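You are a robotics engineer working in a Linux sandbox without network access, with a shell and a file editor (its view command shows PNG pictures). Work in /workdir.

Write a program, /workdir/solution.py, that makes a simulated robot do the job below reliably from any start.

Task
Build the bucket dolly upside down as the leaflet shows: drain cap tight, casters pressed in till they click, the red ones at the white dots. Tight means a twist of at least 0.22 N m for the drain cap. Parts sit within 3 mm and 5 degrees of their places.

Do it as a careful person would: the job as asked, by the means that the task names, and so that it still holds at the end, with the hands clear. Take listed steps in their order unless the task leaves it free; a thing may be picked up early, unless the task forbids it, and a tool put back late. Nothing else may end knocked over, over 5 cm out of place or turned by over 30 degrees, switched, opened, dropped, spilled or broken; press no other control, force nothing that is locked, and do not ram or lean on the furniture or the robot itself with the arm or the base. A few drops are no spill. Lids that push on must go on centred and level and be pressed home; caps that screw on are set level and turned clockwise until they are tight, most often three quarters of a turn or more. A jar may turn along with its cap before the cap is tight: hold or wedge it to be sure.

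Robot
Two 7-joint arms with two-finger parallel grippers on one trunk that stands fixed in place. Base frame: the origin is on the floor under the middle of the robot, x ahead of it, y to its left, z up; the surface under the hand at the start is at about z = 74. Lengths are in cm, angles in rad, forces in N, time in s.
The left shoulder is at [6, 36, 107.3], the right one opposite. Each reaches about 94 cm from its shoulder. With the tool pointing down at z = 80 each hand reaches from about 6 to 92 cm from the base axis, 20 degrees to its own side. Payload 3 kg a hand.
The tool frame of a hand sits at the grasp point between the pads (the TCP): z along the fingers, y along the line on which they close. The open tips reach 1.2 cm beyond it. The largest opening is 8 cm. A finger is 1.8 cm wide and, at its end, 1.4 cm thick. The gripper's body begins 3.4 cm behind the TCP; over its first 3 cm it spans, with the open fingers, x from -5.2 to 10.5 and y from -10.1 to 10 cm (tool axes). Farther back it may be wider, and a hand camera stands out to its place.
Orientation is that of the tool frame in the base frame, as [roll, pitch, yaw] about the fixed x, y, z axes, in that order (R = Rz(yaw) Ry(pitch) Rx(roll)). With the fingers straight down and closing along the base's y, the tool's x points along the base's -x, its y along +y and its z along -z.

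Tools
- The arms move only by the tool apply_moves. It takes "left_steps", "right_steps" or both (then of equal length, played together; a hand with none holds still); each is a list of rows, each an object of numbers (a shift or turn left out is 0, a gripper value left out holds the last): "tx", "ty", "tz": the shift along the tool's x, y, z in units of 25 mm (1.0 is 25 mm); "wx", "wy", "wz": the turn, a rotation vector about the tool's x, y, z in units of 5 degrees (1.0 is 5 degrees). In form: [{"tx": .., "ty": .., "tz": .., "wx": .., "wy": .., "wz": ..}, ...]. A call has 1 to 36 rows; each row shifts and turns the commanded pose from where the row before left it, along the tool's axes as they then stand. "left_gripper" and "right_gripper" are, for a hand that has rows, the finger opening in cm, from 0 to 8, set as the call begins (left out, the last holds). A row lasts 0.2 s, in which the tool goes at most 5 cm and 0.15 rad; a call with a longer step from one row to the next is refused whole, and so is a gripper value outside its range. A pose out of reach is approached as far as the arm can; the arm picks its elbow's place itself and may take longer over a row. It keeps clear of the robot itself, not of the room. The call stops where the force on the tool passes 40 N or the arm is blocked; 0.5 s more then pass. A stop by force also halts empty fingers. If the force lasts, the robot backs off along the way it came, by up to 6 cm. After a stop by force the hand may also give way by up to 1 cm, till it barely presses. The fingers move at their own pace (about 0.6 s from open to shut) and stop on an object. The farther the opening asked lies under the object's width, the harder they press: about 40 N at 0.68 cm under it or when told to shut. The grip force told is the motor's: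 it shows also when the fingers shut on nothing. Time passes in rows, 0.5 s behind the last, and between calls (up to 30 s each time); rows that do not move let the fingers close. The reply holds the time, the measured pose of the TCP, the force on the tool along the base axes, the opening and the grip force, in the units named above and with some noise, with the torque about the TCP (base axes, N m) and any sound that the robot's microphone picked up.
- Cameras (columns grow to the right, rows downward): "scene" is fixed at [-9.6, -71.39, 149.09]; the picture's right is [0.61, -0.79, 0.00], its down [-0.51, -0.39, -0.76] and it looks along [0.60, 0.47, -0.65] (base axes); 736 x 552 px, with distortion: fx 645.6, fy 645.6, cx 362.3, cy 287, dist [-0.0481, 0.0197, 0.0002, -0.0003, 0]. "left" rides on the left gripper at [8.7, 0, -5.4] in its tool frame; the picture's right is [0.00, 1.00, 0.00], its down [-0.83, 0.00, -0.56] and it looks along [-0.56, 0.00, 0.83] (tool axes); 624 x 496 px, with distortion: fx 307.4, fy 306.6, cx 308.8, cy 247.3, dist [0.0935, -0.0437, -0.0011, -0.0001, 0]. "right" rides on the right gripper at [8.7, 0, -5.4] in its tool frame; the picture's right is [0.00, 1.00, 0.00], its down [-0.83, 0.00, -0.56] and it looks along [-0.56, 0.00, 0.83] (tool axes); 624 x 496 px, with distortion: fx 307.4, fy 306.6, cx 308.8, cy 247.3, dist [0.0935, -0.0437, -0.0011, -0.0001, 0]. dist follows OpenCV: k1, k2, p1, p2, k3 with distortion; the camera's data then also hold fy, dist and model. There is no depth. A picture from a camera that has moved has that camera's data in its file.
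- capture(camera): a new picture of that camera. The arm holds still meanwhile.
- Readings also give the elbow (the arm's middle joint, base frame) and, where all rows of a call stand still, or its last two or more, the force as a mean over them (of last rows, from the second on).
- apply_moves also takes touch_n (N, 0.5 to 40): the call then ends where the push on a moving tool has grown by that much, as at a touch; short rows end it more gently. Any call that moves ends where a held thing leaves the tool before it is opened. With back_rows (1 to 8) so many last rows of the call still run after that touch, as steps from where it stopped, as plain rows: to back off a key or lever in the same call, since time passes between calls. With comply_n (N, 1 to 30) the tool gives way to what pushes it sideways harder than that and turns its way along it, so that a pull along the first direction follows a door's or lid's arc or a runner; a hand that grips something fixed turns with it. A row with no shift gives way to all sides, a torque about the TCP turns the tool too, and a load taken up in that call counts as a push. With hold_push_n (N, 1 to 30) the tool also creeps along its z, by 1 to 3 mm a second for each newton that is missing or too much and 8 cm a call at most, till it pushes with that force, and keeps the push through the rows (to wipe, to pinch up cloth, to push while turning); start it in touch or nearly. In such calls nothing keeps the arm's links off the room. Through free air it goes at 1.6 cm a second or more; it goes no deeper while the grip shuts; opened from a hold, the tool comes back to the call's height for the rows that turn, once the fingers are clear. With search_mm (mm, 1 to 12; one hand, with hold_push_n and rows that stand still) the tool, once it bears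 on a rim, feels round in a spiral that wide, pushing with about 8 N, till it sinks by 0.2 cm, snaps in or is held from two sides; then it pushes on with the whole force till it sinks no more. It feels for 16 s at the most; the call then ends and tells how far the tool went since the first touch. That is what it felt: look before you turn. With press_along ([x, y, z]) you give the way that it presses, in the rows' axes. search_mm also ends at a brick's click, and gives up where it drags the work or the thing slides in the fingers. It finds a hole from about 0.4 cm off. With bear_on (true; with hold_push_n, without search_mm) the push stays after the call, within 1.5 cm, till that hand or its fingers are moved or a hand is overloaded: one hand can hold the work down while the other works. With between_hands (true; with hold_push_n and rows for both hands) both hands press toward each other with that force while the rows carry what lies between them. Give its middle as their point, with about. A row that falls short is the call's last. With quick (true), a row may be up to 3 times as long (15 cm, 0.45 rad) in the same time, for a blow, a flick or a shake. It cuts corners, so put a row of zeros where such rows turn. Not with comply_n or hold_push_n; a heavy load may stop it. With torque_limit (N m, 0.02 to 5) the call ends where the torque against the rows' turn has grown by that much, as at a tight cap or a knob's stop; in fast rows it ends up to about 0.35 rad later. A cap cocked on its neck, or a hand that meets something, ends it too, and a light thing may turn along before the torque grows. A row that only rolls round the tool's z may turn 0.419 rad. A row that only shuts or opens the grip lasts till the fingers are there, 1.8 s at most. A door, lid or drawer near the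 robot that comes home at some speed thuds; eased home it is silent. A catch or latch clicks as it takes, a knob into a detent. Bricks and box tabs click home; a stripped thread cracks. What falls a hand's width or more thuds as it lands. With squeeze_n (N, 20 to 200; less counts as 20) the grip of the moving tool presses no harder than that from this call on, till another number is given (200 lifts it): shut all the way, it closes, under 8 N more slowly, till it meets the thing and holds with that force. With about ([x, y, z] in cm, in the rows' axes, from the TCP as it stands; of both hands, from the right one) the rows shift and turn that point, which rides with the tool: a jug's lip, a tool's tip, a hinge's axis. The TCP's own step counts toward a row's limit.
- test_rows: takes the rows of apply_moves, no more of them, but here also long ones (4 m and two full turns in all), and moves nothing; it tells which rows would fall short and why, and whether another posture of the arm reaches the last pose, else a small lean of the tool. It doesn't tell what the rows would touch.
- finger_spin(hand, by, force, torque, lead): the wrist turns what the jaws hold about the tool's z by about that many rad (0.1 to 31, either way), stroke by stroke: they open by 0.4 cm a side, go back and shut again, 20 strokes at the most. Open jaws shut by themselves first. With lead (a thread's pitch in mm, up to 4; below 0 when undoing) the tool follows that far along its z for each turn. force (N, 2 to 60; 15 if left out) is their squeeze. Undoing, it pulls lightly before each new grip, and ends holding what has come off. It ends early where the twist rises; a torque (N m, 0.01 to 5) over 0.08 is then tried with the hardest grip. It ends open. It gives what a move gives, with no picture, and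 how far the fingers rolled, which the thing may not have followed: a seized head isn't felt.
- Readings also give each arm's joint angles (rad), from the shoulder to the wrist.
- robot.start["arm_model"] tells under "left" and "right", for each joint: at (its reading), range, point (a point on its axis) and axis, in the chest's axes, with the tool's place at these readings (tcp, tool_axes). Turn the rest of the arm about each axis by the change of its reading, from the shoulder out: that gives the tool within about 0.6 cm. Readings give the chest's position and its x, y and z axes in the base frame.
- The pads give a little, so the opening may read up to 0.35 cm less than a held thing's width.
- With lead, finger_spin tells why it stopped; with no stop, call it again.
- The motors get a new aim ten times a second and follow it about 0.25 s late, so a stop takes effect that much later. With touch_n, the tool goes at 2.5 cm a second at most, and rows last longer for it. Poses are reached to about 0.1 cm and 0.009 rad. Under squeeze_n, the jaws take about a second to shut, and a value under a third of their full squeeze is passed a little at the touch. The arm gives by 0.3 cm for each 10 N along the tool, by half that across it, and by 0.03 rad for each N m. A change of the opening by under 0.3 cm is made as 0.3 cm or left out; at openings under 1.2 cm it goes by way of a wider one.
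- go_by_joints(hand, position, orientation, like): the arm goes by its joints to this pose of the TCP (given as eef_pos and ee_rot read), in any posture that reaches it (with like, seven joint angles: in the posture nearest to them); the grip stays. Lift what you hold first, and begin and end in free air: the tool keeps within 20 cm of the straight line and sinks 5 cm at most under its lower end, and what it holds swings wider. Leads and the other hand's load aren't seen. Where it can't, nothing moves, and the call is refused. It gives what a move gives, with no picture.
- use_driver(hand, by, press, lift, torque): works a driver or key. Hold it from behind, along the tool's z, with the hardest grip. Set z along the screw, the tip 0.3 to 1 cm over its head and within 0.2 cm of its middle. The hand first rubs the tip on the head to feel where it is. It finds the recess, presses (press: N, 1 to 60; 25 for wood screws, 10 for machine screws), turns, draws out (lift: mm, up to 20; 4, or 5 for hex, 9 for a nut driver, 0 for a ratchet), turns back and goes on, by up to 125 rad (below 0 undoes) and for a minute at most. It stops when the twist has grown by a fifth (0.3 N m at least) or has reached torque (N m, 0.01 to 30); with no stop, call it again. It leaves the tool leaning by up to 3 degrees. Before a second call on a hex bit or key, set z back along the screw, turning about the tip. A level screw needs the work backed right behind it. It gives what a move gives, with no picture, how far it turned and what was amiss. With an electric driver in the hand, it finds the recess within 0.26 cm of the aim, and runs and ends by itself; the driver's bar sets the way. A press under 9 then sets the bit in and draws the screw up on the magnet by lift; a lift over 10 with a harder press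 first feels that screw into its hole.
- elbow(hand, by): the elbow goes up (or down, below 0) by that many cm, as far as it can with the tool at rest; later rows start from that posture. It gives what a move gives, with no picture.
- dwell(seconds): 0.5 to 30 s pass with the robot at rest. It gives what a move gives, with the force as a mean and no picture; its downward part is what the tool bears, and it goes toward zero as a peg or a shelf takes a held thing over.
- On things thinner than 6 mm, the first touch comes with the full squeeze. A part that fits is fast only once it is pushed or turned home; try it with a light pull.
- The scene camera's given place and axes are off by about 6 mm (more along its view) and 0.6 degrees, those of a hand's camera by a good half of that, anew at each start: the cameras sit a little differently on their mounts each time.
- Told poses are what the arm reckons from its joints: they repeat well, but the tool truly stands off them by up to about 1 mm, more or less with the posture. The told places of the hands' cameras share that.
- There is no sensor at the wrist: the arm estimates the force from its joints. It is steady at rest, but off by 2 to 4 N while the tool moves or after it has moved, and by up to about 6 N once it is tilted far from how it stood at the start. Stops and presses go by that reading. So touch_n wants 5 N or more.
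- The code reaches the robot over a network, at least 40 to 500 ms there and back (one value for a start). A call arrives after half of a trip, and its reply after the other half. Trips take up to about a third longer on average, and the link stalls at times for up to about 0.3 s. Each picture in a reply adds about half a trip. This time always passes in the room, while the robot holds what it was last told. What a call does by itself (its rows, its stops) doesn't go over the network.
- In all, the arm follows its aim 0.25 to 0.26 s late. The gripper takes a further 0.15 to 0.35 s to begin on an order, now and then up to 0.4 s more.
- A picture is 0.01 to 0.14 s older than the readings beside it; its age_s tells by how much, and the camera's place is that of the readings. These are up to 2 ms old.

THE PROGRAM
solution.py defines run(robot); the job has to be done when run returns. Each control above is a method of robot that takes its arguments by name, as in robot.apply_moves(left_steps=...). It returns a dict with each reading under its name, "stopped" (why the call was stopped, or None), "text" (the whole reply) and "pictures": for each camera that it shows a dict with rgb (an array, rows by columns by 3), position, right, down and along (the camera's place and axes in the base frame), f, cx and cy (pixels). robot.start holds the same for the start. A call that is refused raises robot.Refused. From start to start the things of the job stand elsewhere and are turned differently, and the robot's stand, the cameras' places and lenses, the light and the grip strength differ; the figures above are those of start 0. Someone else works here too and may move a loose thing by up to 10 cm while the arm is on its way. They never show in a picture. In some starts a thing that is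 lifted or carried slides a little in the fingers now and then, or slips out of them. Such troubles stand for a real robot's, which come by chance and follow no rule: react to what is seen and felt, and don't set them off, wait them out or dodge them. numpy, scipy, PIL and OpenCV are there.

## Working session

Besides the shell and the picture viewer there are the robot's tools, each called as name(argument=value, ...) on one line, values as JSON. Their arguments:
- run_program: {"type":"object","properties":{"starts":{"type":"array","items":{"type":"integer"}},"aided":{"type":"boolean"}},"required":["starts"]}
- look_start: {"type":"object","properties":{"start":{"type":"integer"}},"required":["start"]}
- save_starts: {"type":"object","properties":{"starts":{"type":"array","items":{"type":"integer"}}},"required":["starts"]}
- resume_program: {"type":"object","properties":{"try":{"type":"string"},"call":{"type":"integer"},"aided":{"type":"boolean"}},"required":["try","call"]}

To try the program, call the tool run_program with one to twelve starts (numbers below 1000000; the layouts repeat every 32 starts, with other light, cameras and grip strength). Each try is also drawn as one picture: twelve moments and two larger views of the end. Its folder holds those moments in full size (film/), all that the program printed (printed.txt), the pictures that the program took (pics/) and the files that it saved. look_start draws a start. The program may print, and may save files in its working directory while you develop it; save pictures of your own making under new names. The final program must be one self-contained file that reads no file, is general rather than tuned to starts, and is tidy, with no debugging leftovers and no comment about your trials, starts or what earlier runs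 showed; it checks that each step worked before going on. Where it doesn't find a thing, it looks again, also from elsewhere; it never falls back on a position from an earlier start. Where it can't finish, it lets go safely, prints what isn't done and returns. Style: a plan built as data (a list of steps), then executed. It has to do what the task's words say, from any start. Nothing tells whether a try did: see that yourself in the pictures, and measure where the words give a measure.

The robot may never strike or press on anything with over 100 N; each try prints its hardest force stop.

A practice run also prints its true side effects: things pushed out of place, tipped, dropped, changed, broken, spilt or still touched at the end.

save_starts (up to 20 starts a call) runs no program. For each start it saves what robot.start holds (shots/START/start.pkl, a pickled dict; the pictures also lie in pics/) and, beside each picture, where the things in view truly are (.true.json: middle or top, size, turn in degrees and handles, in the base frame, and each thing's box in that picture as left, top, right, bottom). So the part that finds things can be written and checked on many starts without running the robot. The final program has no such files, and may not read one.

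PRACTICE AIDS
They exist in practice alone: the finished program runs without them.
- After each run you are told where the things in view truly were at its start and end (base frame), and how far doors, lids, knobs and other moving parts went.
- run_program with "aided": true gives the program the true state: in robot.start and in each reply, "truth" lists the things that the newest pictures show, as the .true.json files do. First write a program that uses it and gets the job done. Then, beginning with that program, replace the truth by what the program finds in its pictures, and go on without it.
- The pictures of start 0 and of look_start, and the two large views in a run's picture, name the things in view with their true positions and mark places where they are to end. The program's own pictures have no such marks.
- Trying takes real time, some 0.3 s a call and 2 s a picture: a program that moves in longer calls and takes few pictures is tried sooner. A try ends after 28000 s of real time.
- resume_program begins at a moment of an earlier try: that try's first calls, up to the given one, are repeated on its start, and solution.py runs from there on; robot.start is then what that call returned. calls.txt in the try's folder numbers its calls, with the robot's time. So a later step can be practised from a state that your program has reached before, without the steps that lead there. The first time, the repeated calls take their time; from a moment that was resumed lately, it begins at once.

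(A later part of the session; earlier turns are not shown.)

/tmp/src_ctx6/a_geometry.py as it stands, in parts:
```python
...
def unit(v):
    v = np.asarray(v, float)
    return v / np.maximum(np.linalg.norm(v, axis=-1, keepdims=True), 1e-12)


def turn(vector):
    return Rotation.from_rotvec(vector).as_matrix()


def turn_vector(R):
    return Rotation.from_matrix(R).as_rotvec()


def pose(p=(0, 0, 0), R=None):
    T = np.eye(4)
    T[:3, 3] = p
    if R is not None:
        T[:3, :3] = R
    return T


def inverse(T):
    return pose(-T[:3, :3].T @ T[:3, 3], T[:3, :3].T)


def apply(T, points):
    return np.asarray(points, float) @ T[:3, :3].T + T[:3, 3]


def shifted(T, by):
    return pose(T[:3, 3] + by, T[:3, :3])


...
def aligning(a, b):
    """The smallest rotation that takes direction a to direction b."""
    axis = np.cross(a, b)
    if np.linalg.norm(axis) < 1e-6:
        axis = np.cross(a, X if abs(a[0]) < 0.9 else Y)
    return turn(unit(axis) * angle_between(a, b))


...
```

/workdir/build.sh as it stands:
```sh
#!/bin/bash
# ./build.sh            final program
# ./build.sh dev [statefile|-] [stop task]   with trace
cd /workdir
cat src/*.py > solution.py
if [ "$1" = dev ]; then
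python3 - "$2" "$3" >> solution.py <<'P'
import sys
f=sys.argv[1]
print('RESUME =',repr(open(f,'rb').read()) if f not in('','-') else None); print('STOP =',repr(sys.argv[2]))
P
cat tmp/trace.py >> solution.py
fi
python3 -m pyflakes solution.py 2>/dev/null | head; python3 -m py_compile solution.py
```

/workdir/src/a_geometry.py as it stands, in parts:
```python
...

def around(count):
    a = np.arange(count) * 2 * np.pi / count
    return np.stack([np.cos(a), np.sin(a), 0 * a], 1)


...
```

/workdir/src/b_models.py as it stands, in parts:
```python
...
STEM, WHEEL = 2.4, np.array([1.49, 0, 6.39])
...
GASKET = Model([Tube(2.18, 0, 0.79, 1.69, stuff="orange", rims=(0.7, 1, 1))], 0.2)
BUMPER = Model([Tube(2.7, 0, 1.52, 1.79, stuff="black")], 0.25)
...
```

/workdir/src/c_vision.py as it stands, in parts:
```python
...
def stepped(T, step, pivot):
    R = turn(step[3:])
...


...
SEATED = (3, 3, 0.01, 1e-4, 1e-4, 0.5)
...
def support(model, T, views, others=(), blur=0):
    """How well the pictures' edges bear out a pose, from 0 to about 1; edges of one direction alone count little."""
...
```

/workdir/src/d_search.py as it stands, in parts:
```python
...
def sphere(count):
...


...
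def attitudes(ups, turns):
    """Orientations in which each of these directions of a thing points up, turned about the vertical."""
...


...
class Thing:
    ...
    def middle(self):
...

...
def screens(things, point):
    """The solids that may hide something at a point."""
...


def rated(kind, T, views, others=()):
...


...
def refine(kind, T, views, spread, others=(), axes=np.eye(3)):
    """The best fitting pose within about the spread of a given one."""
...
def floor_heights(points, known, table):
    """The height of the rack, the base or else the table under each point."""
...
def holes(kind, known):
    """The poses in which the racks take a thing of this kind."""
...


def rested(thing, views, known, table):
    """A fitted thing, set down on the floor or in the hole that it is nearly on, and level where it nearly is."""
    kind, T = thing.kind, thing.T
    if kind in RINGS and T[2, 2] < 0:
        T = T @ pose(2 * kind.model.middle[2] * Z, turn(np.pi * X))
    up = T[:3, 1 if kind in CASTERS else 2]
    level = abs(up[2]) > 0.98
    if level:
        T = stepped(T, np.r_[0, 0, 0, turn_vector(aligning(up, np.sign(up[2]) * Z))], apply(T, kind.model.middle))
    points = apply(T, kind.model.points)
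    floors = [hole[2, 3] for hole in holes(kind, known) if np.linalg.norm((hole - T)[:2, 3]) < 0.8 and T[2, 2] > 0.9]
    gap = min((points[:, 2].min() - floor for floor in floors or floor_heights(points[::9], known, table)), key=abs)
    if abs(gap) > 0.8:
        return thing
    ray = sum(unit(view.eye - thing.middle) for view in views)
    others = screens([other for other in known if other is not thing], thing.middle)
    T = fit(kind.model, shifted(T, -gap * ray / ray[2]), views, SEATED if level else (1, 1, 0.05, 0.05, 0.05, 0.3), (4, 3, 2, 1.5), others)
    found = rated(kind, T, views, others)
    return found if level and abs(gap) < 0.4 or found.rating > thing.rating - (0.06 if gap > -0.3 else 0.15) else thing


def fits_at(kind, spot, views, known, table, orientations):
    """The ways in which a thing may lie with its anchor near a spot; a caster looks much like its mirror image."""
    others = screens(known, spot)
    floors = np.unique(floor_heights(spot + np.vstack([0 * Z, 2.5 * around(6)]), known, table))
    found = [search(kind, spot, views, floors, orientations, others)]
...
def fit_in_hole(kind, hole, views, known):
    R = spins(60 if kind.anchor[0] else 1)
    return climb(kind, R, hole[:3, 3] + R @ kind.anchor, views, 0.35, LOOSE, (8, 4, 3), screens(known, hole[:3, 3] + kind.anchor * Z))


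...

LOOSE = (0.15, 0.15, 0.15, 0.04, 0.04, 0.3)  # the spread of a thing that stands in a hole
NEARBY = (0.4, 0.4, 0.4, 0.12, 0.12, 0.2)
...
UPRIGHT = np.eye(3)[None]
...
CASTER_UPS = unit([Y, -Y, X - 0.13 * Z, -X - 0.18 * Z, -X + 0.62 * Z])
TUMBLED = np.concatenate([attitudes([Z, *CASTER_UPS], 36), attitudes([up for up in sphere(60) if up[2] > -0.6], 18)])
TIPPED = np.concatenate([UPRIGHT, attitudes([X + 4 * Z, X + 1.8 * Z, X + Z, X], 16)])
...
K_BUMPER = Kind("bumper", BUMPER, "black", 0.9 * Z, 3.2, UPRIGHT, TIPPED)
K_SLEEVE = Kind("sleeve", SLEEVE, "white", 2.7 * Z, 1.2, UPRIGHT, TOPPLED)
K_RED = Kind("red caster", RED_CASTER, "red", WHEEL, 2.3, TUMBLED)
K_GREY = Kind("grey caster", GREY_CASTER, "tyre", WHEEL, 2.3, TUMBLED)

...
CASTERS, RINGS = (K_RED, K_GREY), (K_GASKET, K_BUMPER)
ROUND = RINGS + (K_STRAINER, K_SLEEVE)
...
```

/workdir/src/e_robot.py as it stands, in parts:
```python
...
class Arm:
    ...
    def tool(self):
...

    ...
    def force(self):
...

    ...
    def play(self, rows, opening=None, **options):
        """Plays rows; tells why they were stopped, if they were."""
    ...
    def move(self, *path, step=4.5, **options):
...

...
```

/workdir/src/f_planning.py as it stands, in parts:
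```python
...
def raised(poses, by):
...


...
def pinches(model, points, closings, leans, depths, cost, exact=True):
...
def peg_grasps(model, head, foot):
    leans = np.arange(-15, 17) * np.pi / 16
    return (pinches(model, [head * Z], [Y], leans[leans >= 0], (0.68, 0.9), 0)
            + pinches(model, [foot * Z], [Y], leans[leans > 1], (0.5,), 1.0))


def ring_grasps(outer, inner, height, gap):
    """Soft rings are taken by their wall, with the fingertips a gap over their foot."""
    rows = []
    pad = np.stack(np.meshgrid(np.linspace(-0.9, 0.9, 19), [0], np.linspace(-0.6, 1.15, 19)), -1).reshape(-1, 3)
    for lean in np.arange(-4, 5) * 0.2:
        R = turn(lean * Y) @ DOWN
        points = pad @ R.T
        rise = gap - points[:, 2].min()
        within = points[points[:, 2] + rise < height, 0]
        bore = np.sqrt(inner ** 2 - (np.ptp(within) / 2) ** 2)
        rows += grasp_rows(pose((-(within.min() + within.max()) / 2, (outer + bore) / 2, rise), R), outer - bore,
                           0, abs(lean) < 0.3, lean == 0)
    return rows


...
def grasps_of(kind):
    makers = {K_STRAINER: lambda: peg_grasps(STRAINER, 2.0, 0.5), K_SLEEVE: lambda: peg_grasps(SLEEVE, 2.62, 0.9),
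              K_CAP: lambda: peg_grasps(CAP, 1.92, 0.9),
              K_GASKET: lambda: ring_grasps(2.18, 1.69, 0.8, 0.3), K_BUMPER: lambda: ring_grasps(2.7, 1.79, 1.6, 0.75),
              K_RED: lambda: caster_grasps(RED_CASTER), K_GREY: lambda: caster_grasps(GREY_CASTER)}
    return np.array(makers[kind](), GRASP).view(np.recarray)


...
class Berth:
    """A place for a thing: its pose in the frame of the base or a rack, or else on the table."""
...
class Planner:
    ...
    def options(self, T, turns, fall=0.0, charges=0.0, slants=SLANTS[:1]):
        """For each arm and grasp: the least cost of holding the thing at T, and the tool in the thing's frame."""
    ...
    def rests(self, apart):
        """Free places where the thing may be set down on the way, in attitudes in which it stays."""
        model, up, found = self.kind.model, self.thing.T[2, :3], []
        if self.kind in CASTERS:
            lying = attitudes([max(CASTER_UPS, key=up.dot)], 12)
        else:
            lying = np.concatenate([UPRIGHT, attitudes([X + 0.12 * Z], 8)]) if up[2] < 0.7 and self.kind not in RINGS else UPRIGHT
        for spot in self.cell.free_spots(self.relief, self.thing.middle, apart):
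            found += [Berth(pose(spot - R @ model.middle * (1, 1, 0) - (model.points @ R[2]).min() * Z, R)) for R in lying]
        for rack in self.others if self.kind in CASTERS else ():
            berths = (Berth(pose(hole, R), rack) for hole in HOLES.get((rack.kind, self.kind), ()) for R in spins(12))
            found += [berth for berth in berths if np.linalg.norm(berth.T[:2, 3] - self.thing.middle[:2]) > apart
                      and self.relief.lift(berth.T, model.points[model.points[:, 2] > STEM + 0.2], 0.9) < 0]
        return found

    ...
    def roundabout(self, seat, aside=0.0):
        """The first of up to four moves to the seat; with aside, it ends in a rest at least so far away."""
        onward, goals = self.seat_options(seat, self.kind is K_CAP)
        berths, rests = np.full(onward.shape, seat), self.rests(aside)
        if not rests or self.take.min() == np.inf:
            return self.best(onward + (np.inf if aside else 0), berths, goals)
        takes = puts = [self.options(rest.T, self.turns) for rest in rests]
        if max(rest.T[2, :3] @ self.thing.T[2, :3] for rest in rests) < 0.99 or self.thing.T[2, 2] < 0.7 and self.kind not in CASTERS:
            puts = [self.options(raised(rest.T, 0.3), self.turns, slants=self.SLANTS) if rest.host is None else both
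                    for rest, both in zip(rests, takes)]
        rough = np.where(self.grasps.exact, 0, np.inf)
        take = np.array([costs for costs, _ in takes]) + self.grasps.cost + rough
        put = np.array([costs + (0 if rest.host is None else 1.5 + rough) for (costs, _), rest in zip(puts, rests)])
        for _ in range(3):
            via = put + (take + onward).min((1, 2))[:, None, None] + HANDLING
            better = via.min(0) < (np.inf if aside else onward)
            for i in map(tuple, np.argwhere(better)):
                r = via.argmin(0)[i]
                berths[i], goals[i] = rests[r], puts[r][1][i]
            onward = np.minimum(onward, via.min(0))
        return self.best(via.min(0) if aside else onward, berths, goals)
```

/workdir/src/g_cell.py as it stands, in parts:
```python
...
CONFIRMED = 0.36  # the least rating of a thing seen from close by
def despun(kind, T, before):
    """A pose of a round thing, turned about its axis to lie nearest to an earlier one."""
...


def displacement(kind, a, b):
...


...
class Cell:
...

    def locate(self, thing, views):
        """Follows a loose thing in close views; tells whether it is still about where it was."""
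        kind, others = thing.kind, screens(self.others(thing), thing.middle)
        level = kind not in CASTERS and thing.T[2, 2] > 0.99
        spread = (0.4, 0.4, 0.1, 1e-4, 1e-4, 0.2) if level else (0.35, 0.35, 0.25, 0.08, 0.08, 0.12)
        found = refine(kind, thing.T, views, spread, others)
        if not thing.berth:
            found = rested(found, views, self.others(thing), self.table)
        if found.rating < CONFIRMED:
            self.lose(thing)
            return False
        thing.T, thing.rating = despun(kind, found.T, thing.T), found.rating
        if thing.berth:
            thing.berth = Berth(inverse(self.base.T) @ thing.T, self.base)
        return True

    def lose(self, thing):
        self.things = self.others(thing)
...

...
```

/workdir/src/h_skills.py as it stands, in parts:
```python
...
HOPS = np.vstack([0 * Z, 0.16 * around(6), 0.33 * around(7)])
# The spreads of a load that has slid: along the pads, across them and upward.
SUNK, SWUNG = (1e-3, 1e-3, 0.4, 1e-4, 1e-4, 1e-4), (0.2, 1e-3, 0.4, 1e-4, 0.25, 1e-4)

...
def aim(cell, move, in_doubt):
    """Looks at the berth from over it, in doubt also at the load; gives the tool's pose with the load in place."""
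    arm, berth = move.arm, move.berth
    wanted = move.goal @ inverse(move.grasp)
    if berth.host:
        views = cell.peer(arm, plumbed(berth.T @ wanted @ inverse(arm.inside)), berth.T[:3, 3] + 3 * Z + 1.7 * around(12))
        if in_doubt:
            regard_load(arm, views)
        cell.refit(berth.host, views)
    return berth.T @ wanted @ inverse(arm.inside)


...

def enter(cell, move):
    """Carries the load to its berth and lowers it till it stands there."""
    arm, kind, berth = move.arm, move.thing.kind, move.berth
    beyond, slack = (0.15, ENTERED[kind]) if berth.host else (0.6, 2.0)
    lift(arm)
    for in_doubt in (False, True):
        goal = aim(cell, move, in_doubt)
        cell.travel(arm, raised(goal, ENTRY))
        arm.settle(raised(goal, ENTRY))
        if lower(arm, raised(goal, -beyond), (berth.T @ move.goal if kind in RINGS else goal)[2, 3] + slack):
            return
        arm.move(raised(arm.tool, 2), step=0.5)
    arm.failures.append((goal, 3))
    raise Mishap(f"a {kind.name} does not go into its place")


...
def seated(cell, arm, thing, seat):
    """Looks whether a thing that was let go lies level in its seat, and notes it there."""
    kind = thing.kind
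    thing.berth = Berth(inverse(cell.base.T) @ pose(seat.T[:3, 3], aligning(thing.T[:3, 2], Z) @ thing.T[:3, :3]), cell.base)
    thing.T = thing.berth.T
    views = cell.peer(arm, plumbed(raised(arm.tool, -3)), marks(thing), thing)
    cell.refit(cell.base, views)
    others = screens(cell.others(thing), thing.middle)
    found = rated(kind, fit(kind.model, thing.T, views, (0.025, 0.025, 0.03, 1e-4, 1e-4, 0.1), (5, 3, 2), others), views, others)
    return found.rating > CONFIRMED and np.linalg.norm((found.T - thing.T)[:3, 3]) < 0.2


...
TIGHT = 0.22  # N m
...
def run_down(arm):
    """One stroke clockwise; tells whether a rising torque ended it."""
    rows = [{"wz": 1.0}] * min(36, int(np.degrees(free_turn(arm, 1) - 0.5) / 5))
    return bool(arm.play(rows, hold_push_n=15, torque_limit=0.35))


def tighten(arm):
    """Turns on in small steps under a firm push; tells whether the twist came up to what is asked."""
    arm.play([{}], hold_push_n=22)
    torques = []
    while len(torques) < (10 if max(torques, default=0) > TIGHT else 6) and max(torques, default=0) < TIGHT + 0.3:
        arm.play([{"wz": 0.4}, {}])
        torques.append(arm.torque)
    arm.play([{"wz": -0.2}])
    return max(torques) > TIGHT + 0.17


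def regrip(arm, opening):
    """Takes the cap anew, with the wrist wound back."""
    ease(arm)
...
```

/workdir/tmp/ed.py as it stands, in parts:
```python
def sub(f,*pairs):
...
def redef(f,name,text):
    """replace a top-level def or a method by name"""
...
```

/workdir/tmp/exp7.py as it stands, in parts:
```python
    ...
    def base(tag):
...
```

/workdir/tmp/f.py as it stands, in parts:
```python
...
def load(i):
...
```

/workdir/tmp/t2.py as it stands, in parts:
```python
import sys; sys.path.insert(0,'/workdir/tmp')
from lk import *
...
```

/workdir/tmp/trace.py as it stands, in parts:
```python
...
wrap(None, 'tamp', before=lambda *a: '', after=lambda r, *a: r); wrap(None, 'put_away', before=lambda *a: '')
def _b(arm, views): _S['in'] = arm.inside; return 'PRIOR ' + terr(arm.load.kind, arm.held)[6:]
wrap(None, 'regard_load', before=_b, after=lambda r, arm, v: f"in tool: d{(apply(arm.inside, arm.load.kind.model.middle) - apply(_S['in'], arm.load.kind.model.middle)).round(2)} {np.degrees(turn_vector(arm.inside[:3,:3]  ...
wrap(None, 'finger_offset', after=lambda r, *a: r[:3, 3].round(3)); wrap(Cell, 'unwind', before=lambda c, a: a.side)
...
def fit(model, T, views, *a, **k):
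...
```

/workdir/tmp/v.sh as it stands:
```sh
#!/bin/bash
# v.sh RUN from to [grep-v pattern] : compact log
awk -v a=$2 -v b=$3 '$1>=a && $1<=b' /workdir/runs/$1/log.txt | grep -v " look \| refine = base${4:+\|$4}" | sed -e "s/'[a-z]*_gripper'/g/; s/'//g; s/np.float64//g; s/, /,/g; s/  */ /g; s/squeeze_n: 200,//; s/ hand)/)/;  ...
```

```bash
cd /workdir && cat tmp/ed.py && python3 - <<'E'
import json,glob,collections
c=collections.Counter()
for f in glob.glob('shots/*/pics/*.true.json')+glob.glob('runs/02[02]*/pics/*.true.json')[:0]:
    d=json.load(open(f)); d=d if isinstance(d,list) else d.get('things',d)
    for t in d:
        if 'caster' in t['name'] and 'rack' not in t['name']: c[(t['name'][:13],round(t['centre'][2],1),t['tilt'])]+=1
for k in sorted(c): print(k,c[k],end='; ')
E
grep -h "locate = True .* caster" runs/02[02]*/log.txt | grep "tilt0\|tilt1 \|tilt2 \|tilt3 " | sed 's/.*caster //' | cut -c1-110 | head -50
```

```text
def sub(f,*pairs):
    f=f if '/' in f else [g for g in __import__('glob').glob('/workdir/src/*.py') if g.split('/')[-1].startswith(f)][0]
    s=open(f).read()
    for a,b in zip(pairs[::2],pairs[1::2]):
        assert s.count(a)==1,(s.count(a),a)
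        s=s.replace(a,b)
    open(f,'w').write(s)
def redef(f,name,text):
    """replace a top-level def or a method by name"""
    import re
    f=[g for g in __import__('glob').glob('/workdir/src/*.py') if g.split('/')[-1].startswith(f)][0]
    L=open(f).read().split('\n')
    idx=[i for i,l in enumerate(L) if re.match(rf'\s*def {name}\(',l)]
    assert len(idx)==1,(name,idx)
    i=idx[0];ind=len(L[i])-len(L[i].lstrip());j=i+1
    while j<len(L) and (not L[j].strip() or len(L[j])-len(L[j].lstrip())>ind): j+=1
    while not L[j-1].strip(): j-=1
    new=text.strip('\n').split('\n') if text.strip() else []
    if not new:
        while j<len(L) and not L[j].strip(): j+=1
    L[i:j]=new
    open(f,'w').write('\n'.join(L))
('braked caster', 75.5, 91) 99; ('braked caster', 76.2, 107) 3; ('braked caster', 76.3, 100) 3; ('braked caster', 76.8, 102) 6; ('braked caster', 78.3, 5) 9; ('braked caster', 78.3, 6) 3; ('braked caster', 78.8, 0) 60; ('braked caster', 78.8, 14) 9; ('caster sleeve', 75.5, 0) 471; ('caster sleeve', 75.8, 0) 9; ('plain caster', 75.5, 91) 126; ('plain caster', 75.5, 92) 3; ('plain caster', 77.2, 120) 3; ('plain caster', 78.3, 8) 9; ('plain caster', 78.3, 91) 3; ('plain caster', 78.4, 55) 6; ('plain caster', 78.8, 0) 39; r0.56 [54.01, 16.43, 74.4] up[0.0, 0.0, 1.0] yaw-90.1 TRUTH d[0.02, -0.01, 0.05] tilt0 yaw-90.0
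r0.56 [46.81, -19.9, 78.82] up[0.0, 0.0, 1.0] yaw120.5 TRUTH d[-0.05, -0.06, 0.06] tilt0 yaw120.0
r0.59 [62.75, 2.02, 78.8] up[-0.02, -0.0, 1.0] yaw1.5 TRUTH d[0.04, 0.03, 0.06] tilt0 yaw1.0
r0.60 [62.73, -25.13, 78.81] up[-0.0, 0.0, 1.0] yaw179.4 TRUTH d[-0.06, -0.1, 0.05] tilt0 yaw179.0
r0.54 [54.16, 31.52, 74.43] up[-0.01, -0.01, 1.0] yaw-90.3 TRUTH d[0.1, 0.05, 0.07] tilt0 yaw-90.0
r0.54 [54.16, 31.5, 74.44] up[-0.01, 0.0, 1.0] yaw-90.4 TRUTH d[0.11, 0.05, 0.08] tilt0 yaw-90.0
r0.55 [46.19, -3.89, 78.87] up[0.0, -0.0, 1.0] yaw-79.0 TRUTH d[-0.01, -0.11, 0.11] tilt0 yaw-79.0
r0.46 [49.22, 41.04, 74.71] up[-0.01, -0.51, 0.86] yaw90.6 TRUTH d[0.17, 0.67, 0.38] tilt0 yaw-90.0
r0.55 [63.78, 17.14, 78.82] up[-0.01, -0.0, 1.0] yaw10.6 TRUTH d[0.2, 0.06, 0.07] tilt0 yaw11.0
r0.59 [61.8, -9.78, 78.85] up[0.0, 0.0, 1.0] yaw-78.7 TRUTH d[0.06, -0.12, 0.1] tilt0 yaw-79.0
r0.57 [48.96, 26.52, 74.43] up[0.0, 0.01, 1.0] yaw-90.3 TRUTH d[-0.05, 0.11, 0.08] tilt0 yaw-90.0
r0.59 [41.63, -8.98, 78.78] up[0.01, -0.0, 1.0] yaw-89.6 TRUTH d[-0.03, -0.04, 0.03] tilt0 yaw-89.0
r0.55 [58.99, 26.25, 74.41] up[0.0, 0.03, 1.0] yaw-90.0 TRUTH d[-0.0, -0.1, 0.08] tilt0 yaw-90.0
r0.57 [57.09, 13.19, 78.79] up[-0.01, 0.01, 1.0] yaw3.2 TRUTH d[-0.08, -0.11, 0.04] tilt0 yaw4.0
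r0.57 [57.09, 13.26, 78.76] up[-0.01, -0.0, 1.0] yaw3.7 TRUTH d[-0.06, -0.08, 0.02] tilt0 yaw4.0
r0.56 [57.06, 13.25, 78.76] up[0.0, -0.0, 1.0] yaw3.8 TRUTH d[-0.07, -0.08, 0.01] tilt0 yaw4.0
r0.55 [57.2, 13.22, 78.73] up[-0.02, -0.0, 1.0] yaw4.0 TRUTH d[-0.02, -0.1, -0.0] tilt0 yaw4.0
r0.58 [57.08, 13.23, 78.84] up[0.0, -0.01, 1.0] yaw4.0 TRUTH d[-0.05, -0.11, 0.09] tilt0 yaw4.0
r0.56 [57.05, 13.27, 78.76] up[0.0, -0.01, 1.0] yaw3.9 TRUTH d[-0.08, -0.07, -0.0] tilt0 yaw4.0
r0.57 [57.07, 13.24, 78.82] up[-0.01, -0.0, 1.0] yaw3.8 TRUTH d[-0.09, -0.08, 0.07] tilt0 yaw4.0
r0.56 [57.06, 13.25, 78.77] up[-0.0, -0.0, 1.0] yaw3.8 TRUTH d[-0.07, -0.09, 0.02] tilt0 yaw4.0
r0.58 [57.06, 13.26, 78.79] up[0.0, -0.0, 1.0] yaw3.8 TRUTH d[-0.07, -0.08, 0.03] tilt0 yaw4.0
r0.56 [57.06, 13.24, 78.74] up[0.0, -0.0, 1.0] yaw3.9 TRUTH d[-0.06, -0.09, -0.02] tilt0 yaw4.0
r0.56 [57.07, 13.26, 78.79] up[-0.0, -0.0, 1.0] yaw3.7 TRUTH d[-0.08, -0.07, 0.03] tilt0 yaw4.0
r0.57 [57.09, 13.25, 78.79] up[-0.0, -0.0, 1.0] yaw3.7 TRUTH d[-0.06, -0.08, 0.04] tilt0 yaw4.0
r0.57 [57.08, 13.24, 78.8] up[-0.0, -0.0, 1.0] yaw3.7 TRUTH d[-0.07, -0.09, 0.05] tilt0 yaw4.0
r0.56 [57.06, 13.26, 78.77] up[-0.0, -0.0, 1.0] yaw3.9 TRUTH d[-0.07, -0.07, 0.01] tilt0 yaw4.0
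r0.56 [57.05, 13.25, 78.81] up[0.0, -0.0, 1.0] yaw3.7 TRUTH d[-0.07, -0.08, 0.05] tilt0 yaw4.0
r0.56 [49.01, 26.53, 74.42] up[-0.0, 0.0, 1.0] yaw-90.2 TRUTH d[-0.01, 0.09, 0.07] tilt0 yaw-90.0
r0.63 [42.16, -9.78, 78.8] up[-0.0, 0.0, 1.0] yaw-89.6 TRUTH d[-0.04, -0.11, 0.05] tilt0 yaw-90.0
r0.61 [57.61, 12.44, 78.76] up[0.0, 0.0, 1.0] yaw-13.5 TRUTH d[0.05, -0.04, 0.0] tilt0 yaw-14.0
r0.51 [58.21, -14.66, 78.84] up[0.0, 0.0, 1.0] yaw-0.8 TRUTH d[0.0, 0.02, 0.08] tilt0 yaw-1.0
r0.55 [68.79, 25.44, 74.42] up[0.01, 0.01, 1.0] yaw-89.9 TRUTH d[-0.18, 0.04, 0.09] tilt0 yaw-90.0
r0.60 [45.96, -18.32, 78.79] up[-0.0, 0.01, 1.0] yaw-18.9 TRUTH d[-0.2, -0.0, 0.05] tilt0 yaw-19.0
r0.58 [63.97, 16.5, 74.42] up[-0.0, -0.01, 1.0] yaw-89.9 TRUTH d[4.98, -9.02, 0.05] tilt0 yaw-90.0
r0.56 [58.83, 24.77, 74.42] up[0.01, 0.12, 0.99] yaw-89.7 TRUTH d[-0.14, -0.14, 0.19] tilt0 yaw-90.0
r0.52 [58.75, 24.59, 74.36] up[0.01, 0.15, 0.99] yaw-89.6 TRUTH d[-0.19, -0.21, 0.14] tilt0 yaw-90.0
r0.54 [63.07, 2.65, 78.83] up[-0.02, -0.0, 1.0] yaw-168.5 TRUTH d[-0.05, -0.02, 0.05] tilt0 yaw-169.0
r0.56 [61.88, -24.32, 78.79] up[-0.0, -0.0, 1.0] yaw-91.9 TRUTH d[0.02, -0.01, 0.03] tilt0 yaw-91.0
r0.62 [59.16, 36.41, 74.42] up[-0.0, 0.0, 1.0] yaw-90.1 TRUTH d[0.14, -0.02, 0.07] tilt0 yaw-90.0
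r0.57 [51.53, 0.1, 78.79] up[-0.0, -0.0, 1.0] yaw-119.0 TRUTH d[-0.12, -0.06, 0.03] tilt0 yaw-119.0
r0.49 [69.16, 36.37, 74.42] up[-0.0, 0.01, 1.0] yaw-90.3 TRUTH d[0.14, -0.07, 0.07] tilt0 yaw-90.0
r0.47 [67.41, 22.18, 78.78] up[-0.01, -0.01, 1.0] yaw14.2 TRUTH d[0.12, -0.04, 0.04] tilt0 yaw14.0
r0.57 [67.14, -4.81, 78.81] up[-0.0, -0.0, 1.0] yaw164.6 TRUTH d[-0.19, 0.02, 0.05] tilt0 yaw164.0
r0.53 [55.41, 16.43, 78.81] up[-0.0, 0.0, 1.0] yaw145.5 TRUTH d[-0.08, 0.03, 0.04] tilt0 yaw145.0
r0.64 [49.79, 0.55, 78.77] up[-0.01, -0.0, 1.0] yaw25.7 TRUTH d[-0.13, 0.02, 0.03] tilt0 yaw26.0
r0.52 [72.15, 15.69, 78.76] up[-0.01, -0.01, 1.0] yaw22.5 TRUTH d[-0.11, 0.04, 0.01] tilt0 yaw22.0
r0.51 [63.17, -9.8, 78.78] up[-0.0, 0.0, 1.0] yaw-20.2 TRUTH d[0.06, 0.07, 0.03] tilt0 yaw-20.0
r0.60 [54.08, 21.51, 74.43] up[-0.0, -0.01, 1.0] yaw-89.9 TRUTH d[0.07, 0.01, 0.05] tilt0 yaw-90.0
r0.62 [46.71, 2.28, 78.75] up[-0.01, 0.0, 1.0] yaw-45.6 TRUTH d[0.04, 0.07, 0.0] tilt0 yaw-46.0
```

```bash
cd /workdir && cat > tmp/e1.py <<'E'
import sys; sys.path.insert(0,'/workdir/tmp')
from ed import *
sub('a','''def around(count):''','''def stood(T, p):
    """A pose set upright at a place, in the yaw that it has."""
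    return pose(p, aligning(T[:3, 2], Z) @ T[:3, :3])


def around(count):''')
redef('d','rested','''
def rested(thing, views, known, table):
    """A fitted thing, set down in the hole or on the floor that it is nearly on, and level where it nearly is."""
    kind, T = thing.kind, thing.T
    others = screens([other for other in known if other is not thing], thing.middle)
    for hole in holes(kind, known):
        if T[2, 2] > 0.95 and np.linalg.norm((hole - T)[:3, 3]) < 1.3:
            found = rated(kind, fit(kind.model, stood(T, hole[:3, 3]), views, STANDING, (6, 4, 3, 2, 1.5), others), views, others)
            if found.rating > thing.rating - 0.12:
                return found
    if kind in RINGS and T[2, 2] < 0:
        T = T @ pose(2 * kind.model.middle[2] * Z, turn(np.pi * X))
    up = T[:3, 1 if kind in CASTERS else 2]
    level = abs(up[2]) > 0.98
    if level:
        T = stepped(T, np.r_[0, 0, 0, turn_vector(aligning(up, np.sign(up[2]) * Z))], apply(T, kind.model.middle))
    points = apply(T, kind.model.points)
    gap = min(points[:, 2].min() - floor_heights(points[::9], known, table), key=abs)
    if abs(gap) > 0.8:
        return thing
    ray = sum(unit(view.eye - thing.middle) for view in views)
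    T = fit(kind.model, shifted(T, -gap * ray / ray[2]), views, SEATED if level else (1, 1, 0.05, 0.05, 0.05, 0.3), (4, 3, 2, 1.5), others)
    found = rated(kind, T, views, others)
    return found if level and abs(gap) < 0.4 or found.rating > thing.rating - (0.06 if gap > -0.3 else 0.15) else thing
''')
sub('d','0.35, LOOSE, (8, 4, 3)','0.35, STANDING, (8, 4, 3)',
 '''LOOSE = (0.15, 0.15, 0.15, 0.04, 0.04, 0.3)  # the spread of a thing that stands in a hole''',
 '''STANDING = (0.15, 0.15, 0.02, 1e-4, 1e-4, 0.3)  # the spread of a thing in a hole''',
 '''TUMBLED = np.concatenate([attitudes([Z, *CASTER_UPS], 36), attitudes([up for up in sphere(60) if up[2] > -0.6], 18)])''',
 '''TUMBLED = np.concatenate([attitudes([Z, *CASTER_UPS], 36), attitudes(sphere(60), 18)])''',
 '''"red", WHEEL, 2.3, TUMBLED)''','''"red", WHEEL, 2.3, TUMBLED[TUMBLED[:, 2, 2] > -0.6], TUMBLED)''',
 '''"tyre", WHEEL, 2.3, TUMBLED)''','''"tyre", WHEEL, 2.3, K_RED.usual, TUMBLED)''')
redef('g','locate','''
    def locate(self, thing, views):
        """Follows a loose thing in close views; tells whether it is still about where it was."""
        kind, others = thing.kind, screens(self.others(thing), thing.middle)
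        level = thing.berth or kind not in CASTERS and thing.T[2, 2] > 0.99
        spread = (0.4, 0.4, 0.1, 1e-4, 1e-4, 0.2) if level else (0.35, 0.35, 0.25, 0.08, 0.08, 0.12)
        found = refine(kind, thing.T, views, spread, others)
        if not thing.berth:
            found = rested(found, views, self.others(thing), self.table)
        if found.rating < CONFIRMED:
            self.lose(thing)
            return False
        thing.T, thing.rating = despun(kind, found.T, thing.T), found.rating
        if thing.berth:
            thing.berth = Berth(inverse(self.base.T) @ thing.T, self.base)
        return True
''')
sub('h','''# The spreads of a load that has slid: along the pads, across them and upward.
SUNK, SWUNG = (1e-3, 1e-3, 0.4, 1e-4, 1e-4, 1e-4), (0.2, 1e-3, 0.4, 1e-4, 0.25, 1e-4)''',
'''SLID, SWUNG = (0.8, 1e-3, 0.8, 1e-4, 1e-4, 1e-4), (0.3, 1e-3, 0.3, 1e-4, 0.25, 1e-4)  # spreads of a load, in the tool's axes''',
'''        if in_doubt:
            regard_load(arm, views)
''','''        regard_load(arm, views, in_doubt)
''',
'''"""Looks at the berth from over it, in doubt also at the load; gives''','''"""Looks at the berth and the load from over the berth; gives''',
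'''pose(seat.T[:3, 3], aligning(thing.T[:3, 2], Z) @ thing.T[:3, :3]), cell.base)''','''stood(thing.T, seat.T[:3, 3]), cell.base)''',
'''        enter(cell, move)
        thing.berth = Berth(inverse(cell.base.T) @ arm.held, cell.base)
        if not move.straight''','''        enter(cell, move)
        thing.berth = Berth(inverse(cell.base.T) @ stood(arm.held, seat.T[:3, 3] + 0.25 * Z), cell.base)
        if not move.straight''',
'''    return bool(arm.play(rows, hold_push_n=15, torque_limit=0.35))''','''    return bool(arm.play(rows, hold_push_n=20, torque_limit=0.35))''')
redef('h','regard_load','''
def regard_load(arm, views, in_doubt):
    """Notes where a large load has slid or swung between the fingers; a small one finds its way by touch."""
    kind = arm.load.kind
    spreads, least_gain, least_shift = ((SLID, SWUNG), 0.06, 0.3) if in_doubt else ((SLID,), 0.2, 0.7)
    for spread in () if kind in ROUND else spreads:
        T = refine(kind, arm.held, views, spread, axes=arm.tool[:3, :3]).T
        gain = support(kind.model, T, views, blur=2) - support(kind.model, arm.held, views, blur=2)
        if gain > least_gain and displacement(kind, T, arm.held) > least_shift:
            arm.inside = inverse(arm.tool) @ T
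''')
redef('h','tighten','''
def tighten(arm):
    """Turns on in small steps under a firm push; tells whether the twist came up to well over what is asked."""
    for _ in range(4):
        if arm.force[2] < 21:
            arm.move(raised(arm.tool, -0.04 * (25 - arm.force[2])), step=0.3)
    torques = [arm.torque]
    while len(torques) < 8 and torques[-1] - min(torques) < TIGHT + 0.33:
        arm.play([{"wz": 0.3}, {}])
        torques.append(arm.torque)
    arm.play([{"wz": -0.3}, {}])
    return max(torques[-2:]) - arm.torque > TIGHT + 0.11
''')
# grasps
sub('f','''    return (pinches(model, [head * Z], [Y], leans[leans >= 0], (0.68, 0.9), 0)
            + pinches(model, [foot * Z], [Y], leans[leans > 1], (0.5,), 1.0))''',
'''    return (pinches(model, [head * Z], [Y], leans[leans >= 0], (0.68, 0.9), 0)
            + pinches(model, [foot * Z], [Y], leans[leans > 1], (0.5,), 1.0)
            + pinches(model, [model.middle], [Z], (0,), (0.5,), 2.0, False))''',
'''def ring_grasps(outer, inner, height, gap):
    """Soft rings are taken by their wall, with the fingertips a gap over their foot."""
    rows = []
''','''def ring_grasps(model, outer, inner, height, gap):
    """Soft rings are taken by their wall, with the fingertips a gap over their foot; one on its edge by its faces."""
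    rows = pinches(model, [model.middle - (outer + inner) / 2 * X], [Z], (0, -0.5, 0.5), (0.3,), 1.5, False)
''',
'ring_grasps(2.18, 1.69, 0.8, 0.3), K_BUMPER: lambda: ring_grasps(2.7,','ring_grasps(GASKET, 2.18, 1.69, 0.8, 0.3),\n              K_BUMPER: lambda: ring_grasps(BUMPER, 2.7,',
'''        else:
            lying = np.concatenate([UPRIGHT, attitudes([X + 0.12 * Z], 8)]) if up[2] < 0.7 and self.kind not in RINGS else UPRIGHT
''','''        else:
            aslant = attitudes([X + (0.7 if self.kind in RINGS else 0.12) * Z], 8)
            lying = np.concatenate([UPRIGHT, aslant]) if up[2] < 0.7 else UPRIGHT
''',
'''"""Free places where the thing may be set down on the way, in attitudes in which it stays."""''',
'''"""Free places where the thing may be set down on the way, in attitudes in which it stays or, a ring, falls flat."""''',
'''        takes = puts = [self.options(rest.T, self.turns) for rest in rests]
''','''        settled = [stood(rest.T, rest.T[:3, 3] * (1, 1, 0) + self.cell.table * Z) if self.kind in RINGS else rest.T for rest in rests]
        takes = puts = [self.options(T, self.turns) for T in settled]
''')
E
python3 tmp/e1.py && sed -i 's/def _b(arm, views): _S/def _b(arm, views, *a): _S/; s/after=lambda r, arm, v: f"in tool/after=lambda r, arm, v, *a: f"in tool/' tmp/trace.py && ./build.sh && cat tmp/plan.py | head -40; cat tmp/mock.py | head -30
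```

```text
import sys; sys.path.insert(0,'.'); sys.path.insert(0,'tmp')
from f import *
class FakeCell:
    def __init__(s,V,K):
        s.table=74.;s.things=K;s.base=K[0];s.seats={};s.loose=K[4:];s.arms=[Arm(s,'left'),Arm(s,'right')];s.views=V
    def free_spots(self, relief, away, apart):
        spots = lattice(((42, 85), (-52, 47)), 2.5, self.table).reshape(-1, 3)
        disc = np.vstack([around(24) * r for r in (0, 1.5, 3, 4)])
        spots = spots[(relief.lifts(np.array([pose(s) for s in spots]), disc)[:, 3] < 0.01) & (np.linalg.norm(spots - away, axis=1) > apart)]
        kept = []
        for spot in sorted(spots, key=lambda s: abs(s[1])+0.3*s[0]):
            if len(kept) < 10 and all(np.linalg.norm(spot - o) > 9 for o in kept):
                kept.append(spot)
        return kept
CY=turn(-np.pi/2*Z)
def steps(b):
    S=[(K_STRAINER,pose(3.95*Z)),(K_GASKET,pose(3.45*Z)),(K_CAP,pose(4.25*Z))]
    S+=[(K_BUMPER,pose(s+3.45*Z)) for s in SOCKETS]+[(K_SLEEVE,pose(s+3.95*Z)) for s in SOCKETS]
    S+=[(K_RED,pose(SOCKETS[k]+4.55*Z,CY)) for k in (2,3)]+[(K_GREY,pose(SOCKETS[k]+4.55*Z,CY)) for k in (0,1,4)]
    return [(k,Berth(T,b)) for k,T in S]
lean=lambda T:int(np.degrees(np.arccos(-T[2,2].clip(-1,1))))
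for i in map(int,sys.argv[1:]):
    K=[Thing(KINDS[n],T,r) for n,T,r in pickle.load(open(f'tmp/known{i}.pkl','rb'))]
    c=FakeCell(None,K);t0=time.time();print(i,K[0].T[:2,3].round(),end=' ')
    for kind,seat in steps(K[0]):
        for n in range(4):
            P=[Planner(c,t) for t in K if t.kind is kind and t not in c.seats]
            if not P: print(kind.name,'MISSING',end=' ');break
            m=min((p.direct(seat) for p in P),key=lambda m:m.cost)
            if m.cost>HANDLING+(5 if kind in CASTERS else 0): m=min((p.roundabout(seat) for p in P),key=lambda m:m.cost)
            if m.cost==np.inf: print(kind.name,'NOPLAN',[(p.thing.middle.round().tolist(),round(p.take.min(),1)) for p in P],end=' ');break
            print(f"{kind.name[:2]}{m.arm.side[0].upper()}{m.cost:.1f}"+(f"({lean(m.thing.T@m.grasp)},{lean(m.berth.T@m.goal)})" if lean(m.thing.T@m.grasp)>5 else '')+('' if m.berth is seat else '>H' if m.berth.host else '>T%s'%m.berth.T[:2,3].round().astype(int).tolist()),end=' ')
            m.thing.T=m.berth.T
            if m.berth is seat: c.seats[m.thing]=seat;c.loose.remove(m.thing);break
    print('%ds'%(time.time()-t0))
# smoke test without pictures: kinematic robot, things from tmp/known, vision stubbed
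import sys; sys.path.insert(0,'.'); sys.path.insert(0,'tmp')
import dev; from dev import *
from f import KINDS
class R:
    class Refused(Exception): pass
    def __init__(s):
        s.T={'left':pose((68,5,105),DOWN),'right':pose((43,-53,109),DOWN)};s.w={'left':8,'right':8};s.start=s.rd();s.n=0;s.pic=pickle.load(open('runs/005_start0/shots.pkl','rb'))[0]['pic']
    def rd(s,stop=None):
        d={'stopped':stop,'text':'heard: snap'}
        for h in s.T: d.update({h+'_eef_pos':s.T[h][:3,3].tolist(),h+'_ee_rot':Rotation.from_matrix(s.T[h][:3,:3]).as_euler('xyz').tolist(),h+'_gripper_width':s.w[h],h+'_ft_force':[0,0,0],h+'_moment':[0,0,.6],h+'_joint angles':[0]*7})
        return d
    def apply_moves(s,**k):
        s.n+=1
        for h in s.T:
            for r in k.get(h+'_steps',[]):
                t=np.array([r.get(a,0) for a in('tx','ty','tz')])*2.5;w=np.radians([r.get(a,0)*5 for a in('wx','wy','wz')])
                assert np.linalg.norm(t)<=5 and (np.linalg.norm(w)<=.15 or abs(w[2])<=.419 and not w[:2].any() and not t.any()),(t,w)
                s.T[h]=s.T[h]@pose(t,turn(w))
            if h+'_gripper' in k: s.w[h]=k[h+'_gripper'] or W[0]
        return s.rd('torque' if 'torque_limit' in k else None)
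    def dwell(s,**k): return s.rd()
    def capture(s,camera):
        C=s.T[camera]@SIGHT;s.n+=1
        return {**s.rd(),'pictures':{camera:{**s.pic,'position':C[:3,3],'right':C[:3,0],'down':C[:3,1],'along':C[:3,2]}}}
W=[1]
_t=dev.take
def tk(c,m): W[0]=m.width;_t(c,m)
dev.take=tk
dev.refine=lambda kind,T,*a,**k:Thing(kind,T,1);dev.rested=lambda t,*a:t;dev.rated=lambda k,T,*a:Thing(k,T,1);dev.fit=lambda m,T,*a,**k:T
```

```bash
cd /workdir && python3 - <<'E'
import sys; sys.path.insert(0,'/workdir/tmp')
from ed import *
sub('h','< TIGHT + 0.33:','< TIGHT + 0.26:','''arm.play([{"wz": -0.3}, {}])''','''arm.play([{"wz": -0.2}, {}])''')
E
sed -i "s/h+'_moment':\[0,0,.6\]/h+'_moment':[0,0,.6*(s.n%2)]/" tmp/mock.py
OMP_NUM_THREADS=1 python3 tmp/mock.py 0 2>&1 | tail -3
./build.sh dev runs/022_start6/state0275.pkl "sleeve into socket 1"; ls runs/022_start6/ | head -40 | tr '\n' ' '
```

```text
    for h in s.T: d.update({h+'_eef_pos':s.T[h][:3,3].tolist(),h+'_ee_rot':Rotation.from_matrix(s.T[h][:3,:3]).as_euler('xyz').tolist(),h+'_gripper_width':s.w[h],h+'_ft_force':[0,0,0],h+'_moment':[0,0,.6*(s.n%2)],h+'_joint angles':[0]*7})
                                                                                                                                                                                                             ^^^
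AttributeError: 'R' object has no attribute 'n'
calls.txt film film.png log.txt looks.pkl pics printed.txt solution.py state0075.pkl state0093.pkl state0110.pkl state0163.pkl state0165.pkl state0186.pkl state0201.pkl state0218.pkl state0233.pkl state0249.pkl state0269.pkl state0275.pkl 
```

```bash
cd /workdir && sed -i "s/s.start=s.rd();s.n=0;/s.n=0;s.start=s.rd();/" tmp/mock.py; OMP_NUM_THREADS=1 python3 tmp/mock.py 0 2>&1 | tail -3 | cut -c1-300
```

```text
The dolly is built.
0 394 50.57987689971924
```

resume_program(try="022_start6", call=275, aided=true)

```text
start 6: the program ran to its end; ended at 679 s after 44 calls; force stops 0; side effects: none; picture: runs/023_start6/film.png
truly, at the start (base frame, cm): rubber bumper middle [52.2, -32.9, 74.8], turned -18.0 degrees; caster sleeve middle [45.8, -38.8, 75.5], turned -165.0 degrees; rubber bumper middle [51.7, -46.3, 74.8], turned 137.0 degrees; caster sleeve middle [85.8, -28.0, 75.5], turned -123.0 degrees; rubber bumper middle [60.7, -32.1, 74.8], turned -74.0 degrees; caster sleeve middle [86.9, -19.3, 75.5], turned -128.0 degrees; rubber bumper middle [87.7, -39.1, 74.8], turned 25.0 degrees; caster sleeve middle [72.0, -48.6, 75.5], turned -177.0 degrees; rubber bumper middle [69.0, -33.3, 74.8], turned 81.0 degrees; caster sleeve middle [86.1, -1.2, 75.5], turned 134.0 degrees; drain strainer middle [83.5, 4.7, 75.2], turned 150.0 degrees; drain gasket middle [70.1, -40.2, 74.4], turned -92.0 degrees; plain caster middle [63.4, 43.1, 77.2], turned -62.0 degrees; plain caster middle [62.4, 46.7, 75.5], turned -161.0 degrees; braked caster middle [59.0, 24.9, 78.8], turned -90.0 degrees; braked caster middle [83.6, 42.0, 75.5], turned 113.0 degrees
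truly, at the end (base frame, cm): rubber bumper middle [52.6, 8.9, 78.2], turned 13.0 degrees; caster sleeve middle [45.8, -38.8, 75.5], turned -165.0 degrees; rubber bumper middle [51.1, -7.7, 78.2], turned -175.0 degrees; caster sleeve middle [85.8, -28.0, 75.5], turned -123.0 degrees; rubber bumper middle [68.8, 12.6, 78.2], turned 112.0 degrees; caster sleeve middle [86.9, -19.3, 75.5], turned -128.0 degrees; rubber bumper middle [66.4, -14.3, 78.2], turned -94.0 degrees; caster sleeve middle [72.0, -48.6, 75.5], turned -177.0 degrees; rubber bumper middle [77.5, -1.9, 78.2], turned 62.0 degrees; caster sleeve middle [86.1, -1.2, 75.5], turned 134.0 degrees; drain strainer middle [63.2, -0.4, 79.2], turned 168.0 degrees; drain gasket middle [63.3, -0.6, 77.8], turned -58.0 degrees; plain caster middle [63.4, 43.1, 77.2], turned -62.0 degrees; plain caster middle [62.4, 46.7, 75.5], turned -161.0 degrees; braked caster middle [59.0, 24.9, 78.8], turned -90.0 degrees; braked caster middle [83.6, 42.0, 75.5], turned 113.0 degrees
  ~~~~~~^^^^^^^^^^^^^^^^^^
  File "solution.py", line 2228, in co
    if s.task.startswith(STOP): raise SystemError('stop')
                                ^^^^^^^^^^^^^^^^^^^^^^^^^
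SystemError: stop
```

```bash
cd /workdir && W=200 tmp/v.sh 023_start6 275 330 " \. [lr]" | cut -c1-200
```

```text
 275 carry_out: ===== bumper over socket 5 real 446s cpu 1s
 275 sighted: bumper at [ 71.3 -19.1 76.7] right cost 12.1 w1.52/2.82 lean 0,20 -> table [ 72.4 -33. 76.2]
 279 refine = bumper r0.67 [70.54,-19.06,76.63] up[1.0,0.04,-0.0] yaw-12.3 TRUTH d[0.0,0.07,-0.08] tilt90 yaw-88.0 moved [ 0.02 0.07 -0.07] [-0. 0.3 0. ]
 279 locate = True bumper r0.65 [72.02,-19.03,76.69] up[-1.0,-0.04,0.0] yaw-87.6 TRUTH d[-0.04,0.03,-0.01] tilt90 yaw-88.0
 279 sighted = False
 279 carry_out: ===== bumper over socket 5 real 455s cpu 5s
 279 sighted: bumper at [ 71.3 -19.1 76.7] right cost 12.1 w1.52/2.82 lean 1,20 -> table [ 72.4 -34.2 76.2]
 283 refine = bumper r0.64 [72.08,-18.99,76.59] up[-1.0,-0.04,0.01] yaw-87.4 TRUTH d[0.02,0.08,-0.1] tilt90 yaw-88.0 moved [ 0.06 0.04 -0.1 ] [-0. 0.3 0.1]
 283 locate = True bumper r0.64 [72.08,-18.99,76.59] up[-1.0,-0.04,0.01] yaw-87.4 TRUTH d[0.02,0.08,-0.1] tilt90 yaw-88.0
 283 sighted = True
 283 take: 
 286 set_down: 
 286 enter: 
 287 aim = [72.44,-35.04,78.72] up[0.0,0.35,-0.94] yaw180.0 HELD 
 295 refine = bumper r0.04 [72.35,-34.24,76.18] up[-0.01,0.82,0.58] yaw-161.1 moved [-0.09 -0.03 -0.03] [ 0.3 -0.1 0.5]
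 295 locate = False bumper r0.64 [72.44,-34.21,76.21] up[0.0,0.82,0.57] yaw-161.6 
 295 carry_out: ===== bumper over socket 5 real 486s cpu 9s
 295 seek: [(bumper,1)]
 301 find_all = bumper [ 72. -37. 75.]r0.87
 301 sighted: bumper at [ 72.4 -36.8 74.8] right cost 1.5 w1.15/2.45 lean 0,0 -> base [ 66.4 -14.4 77.4]
 303 refine = bumper r0.71 [72.47,-36.78,73.94] up[0.0,-0.0,1.0] yaw-3.2 moved [ 0.04 0.01 -0.06] [-0. 0. 0.]
 303 locate = True bumper r0.68 [72.45,-36.78,74.0] up[0.0,-0.0,1.0] yaw-3.2 
 303 sighted = True
 303 take: 
 306 enter: 
 309 regard_load: PRIOR d[-0.04,0.0,-0.08] tilt180 yaw-93.0
 309 regard_load = in tool: d[0. 0. 0.] [0. 0. 0.]
 309 refit = [63.18,-0.53,74.0] up[0.0,0.0,1.0] yaw-5.3 s0.73
 309 aim = [66.67,-16.47,79.34] up[-0.0,-0.0,-1.0] yaw-170.3 HELD d[-0.04,0.0,-0.08] tilt180 yaw-93.0
 319 refit = [63.21,-0.54,74.0] up[0.0,0.0,1.0] yaw-5.3 s0.75
 319 snug r0.49 moved [-0.01 0.01 -0. ] yaw 0.0 TRUTH d[-0.07,-0.08,0.01] tilt180 yaw-94.0 PRIOR d[-0.06,-0.09,0.01] 
 319 seated = True
 319 Traceback (most recent call last):
 319 end real 528s cpu 16s rss 185
```

```bash
cd /workdir && python3 - <<'E'
import sys; sys.path.insert(0,'/workdir/tmp')
from ed import *
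sub('d','if kind in RINGS and T[2, 2] < 0:','if kind in RINGS and T[2, 2] < -0.1:')
E
./build.sh dev
```

```text
(no output)
```

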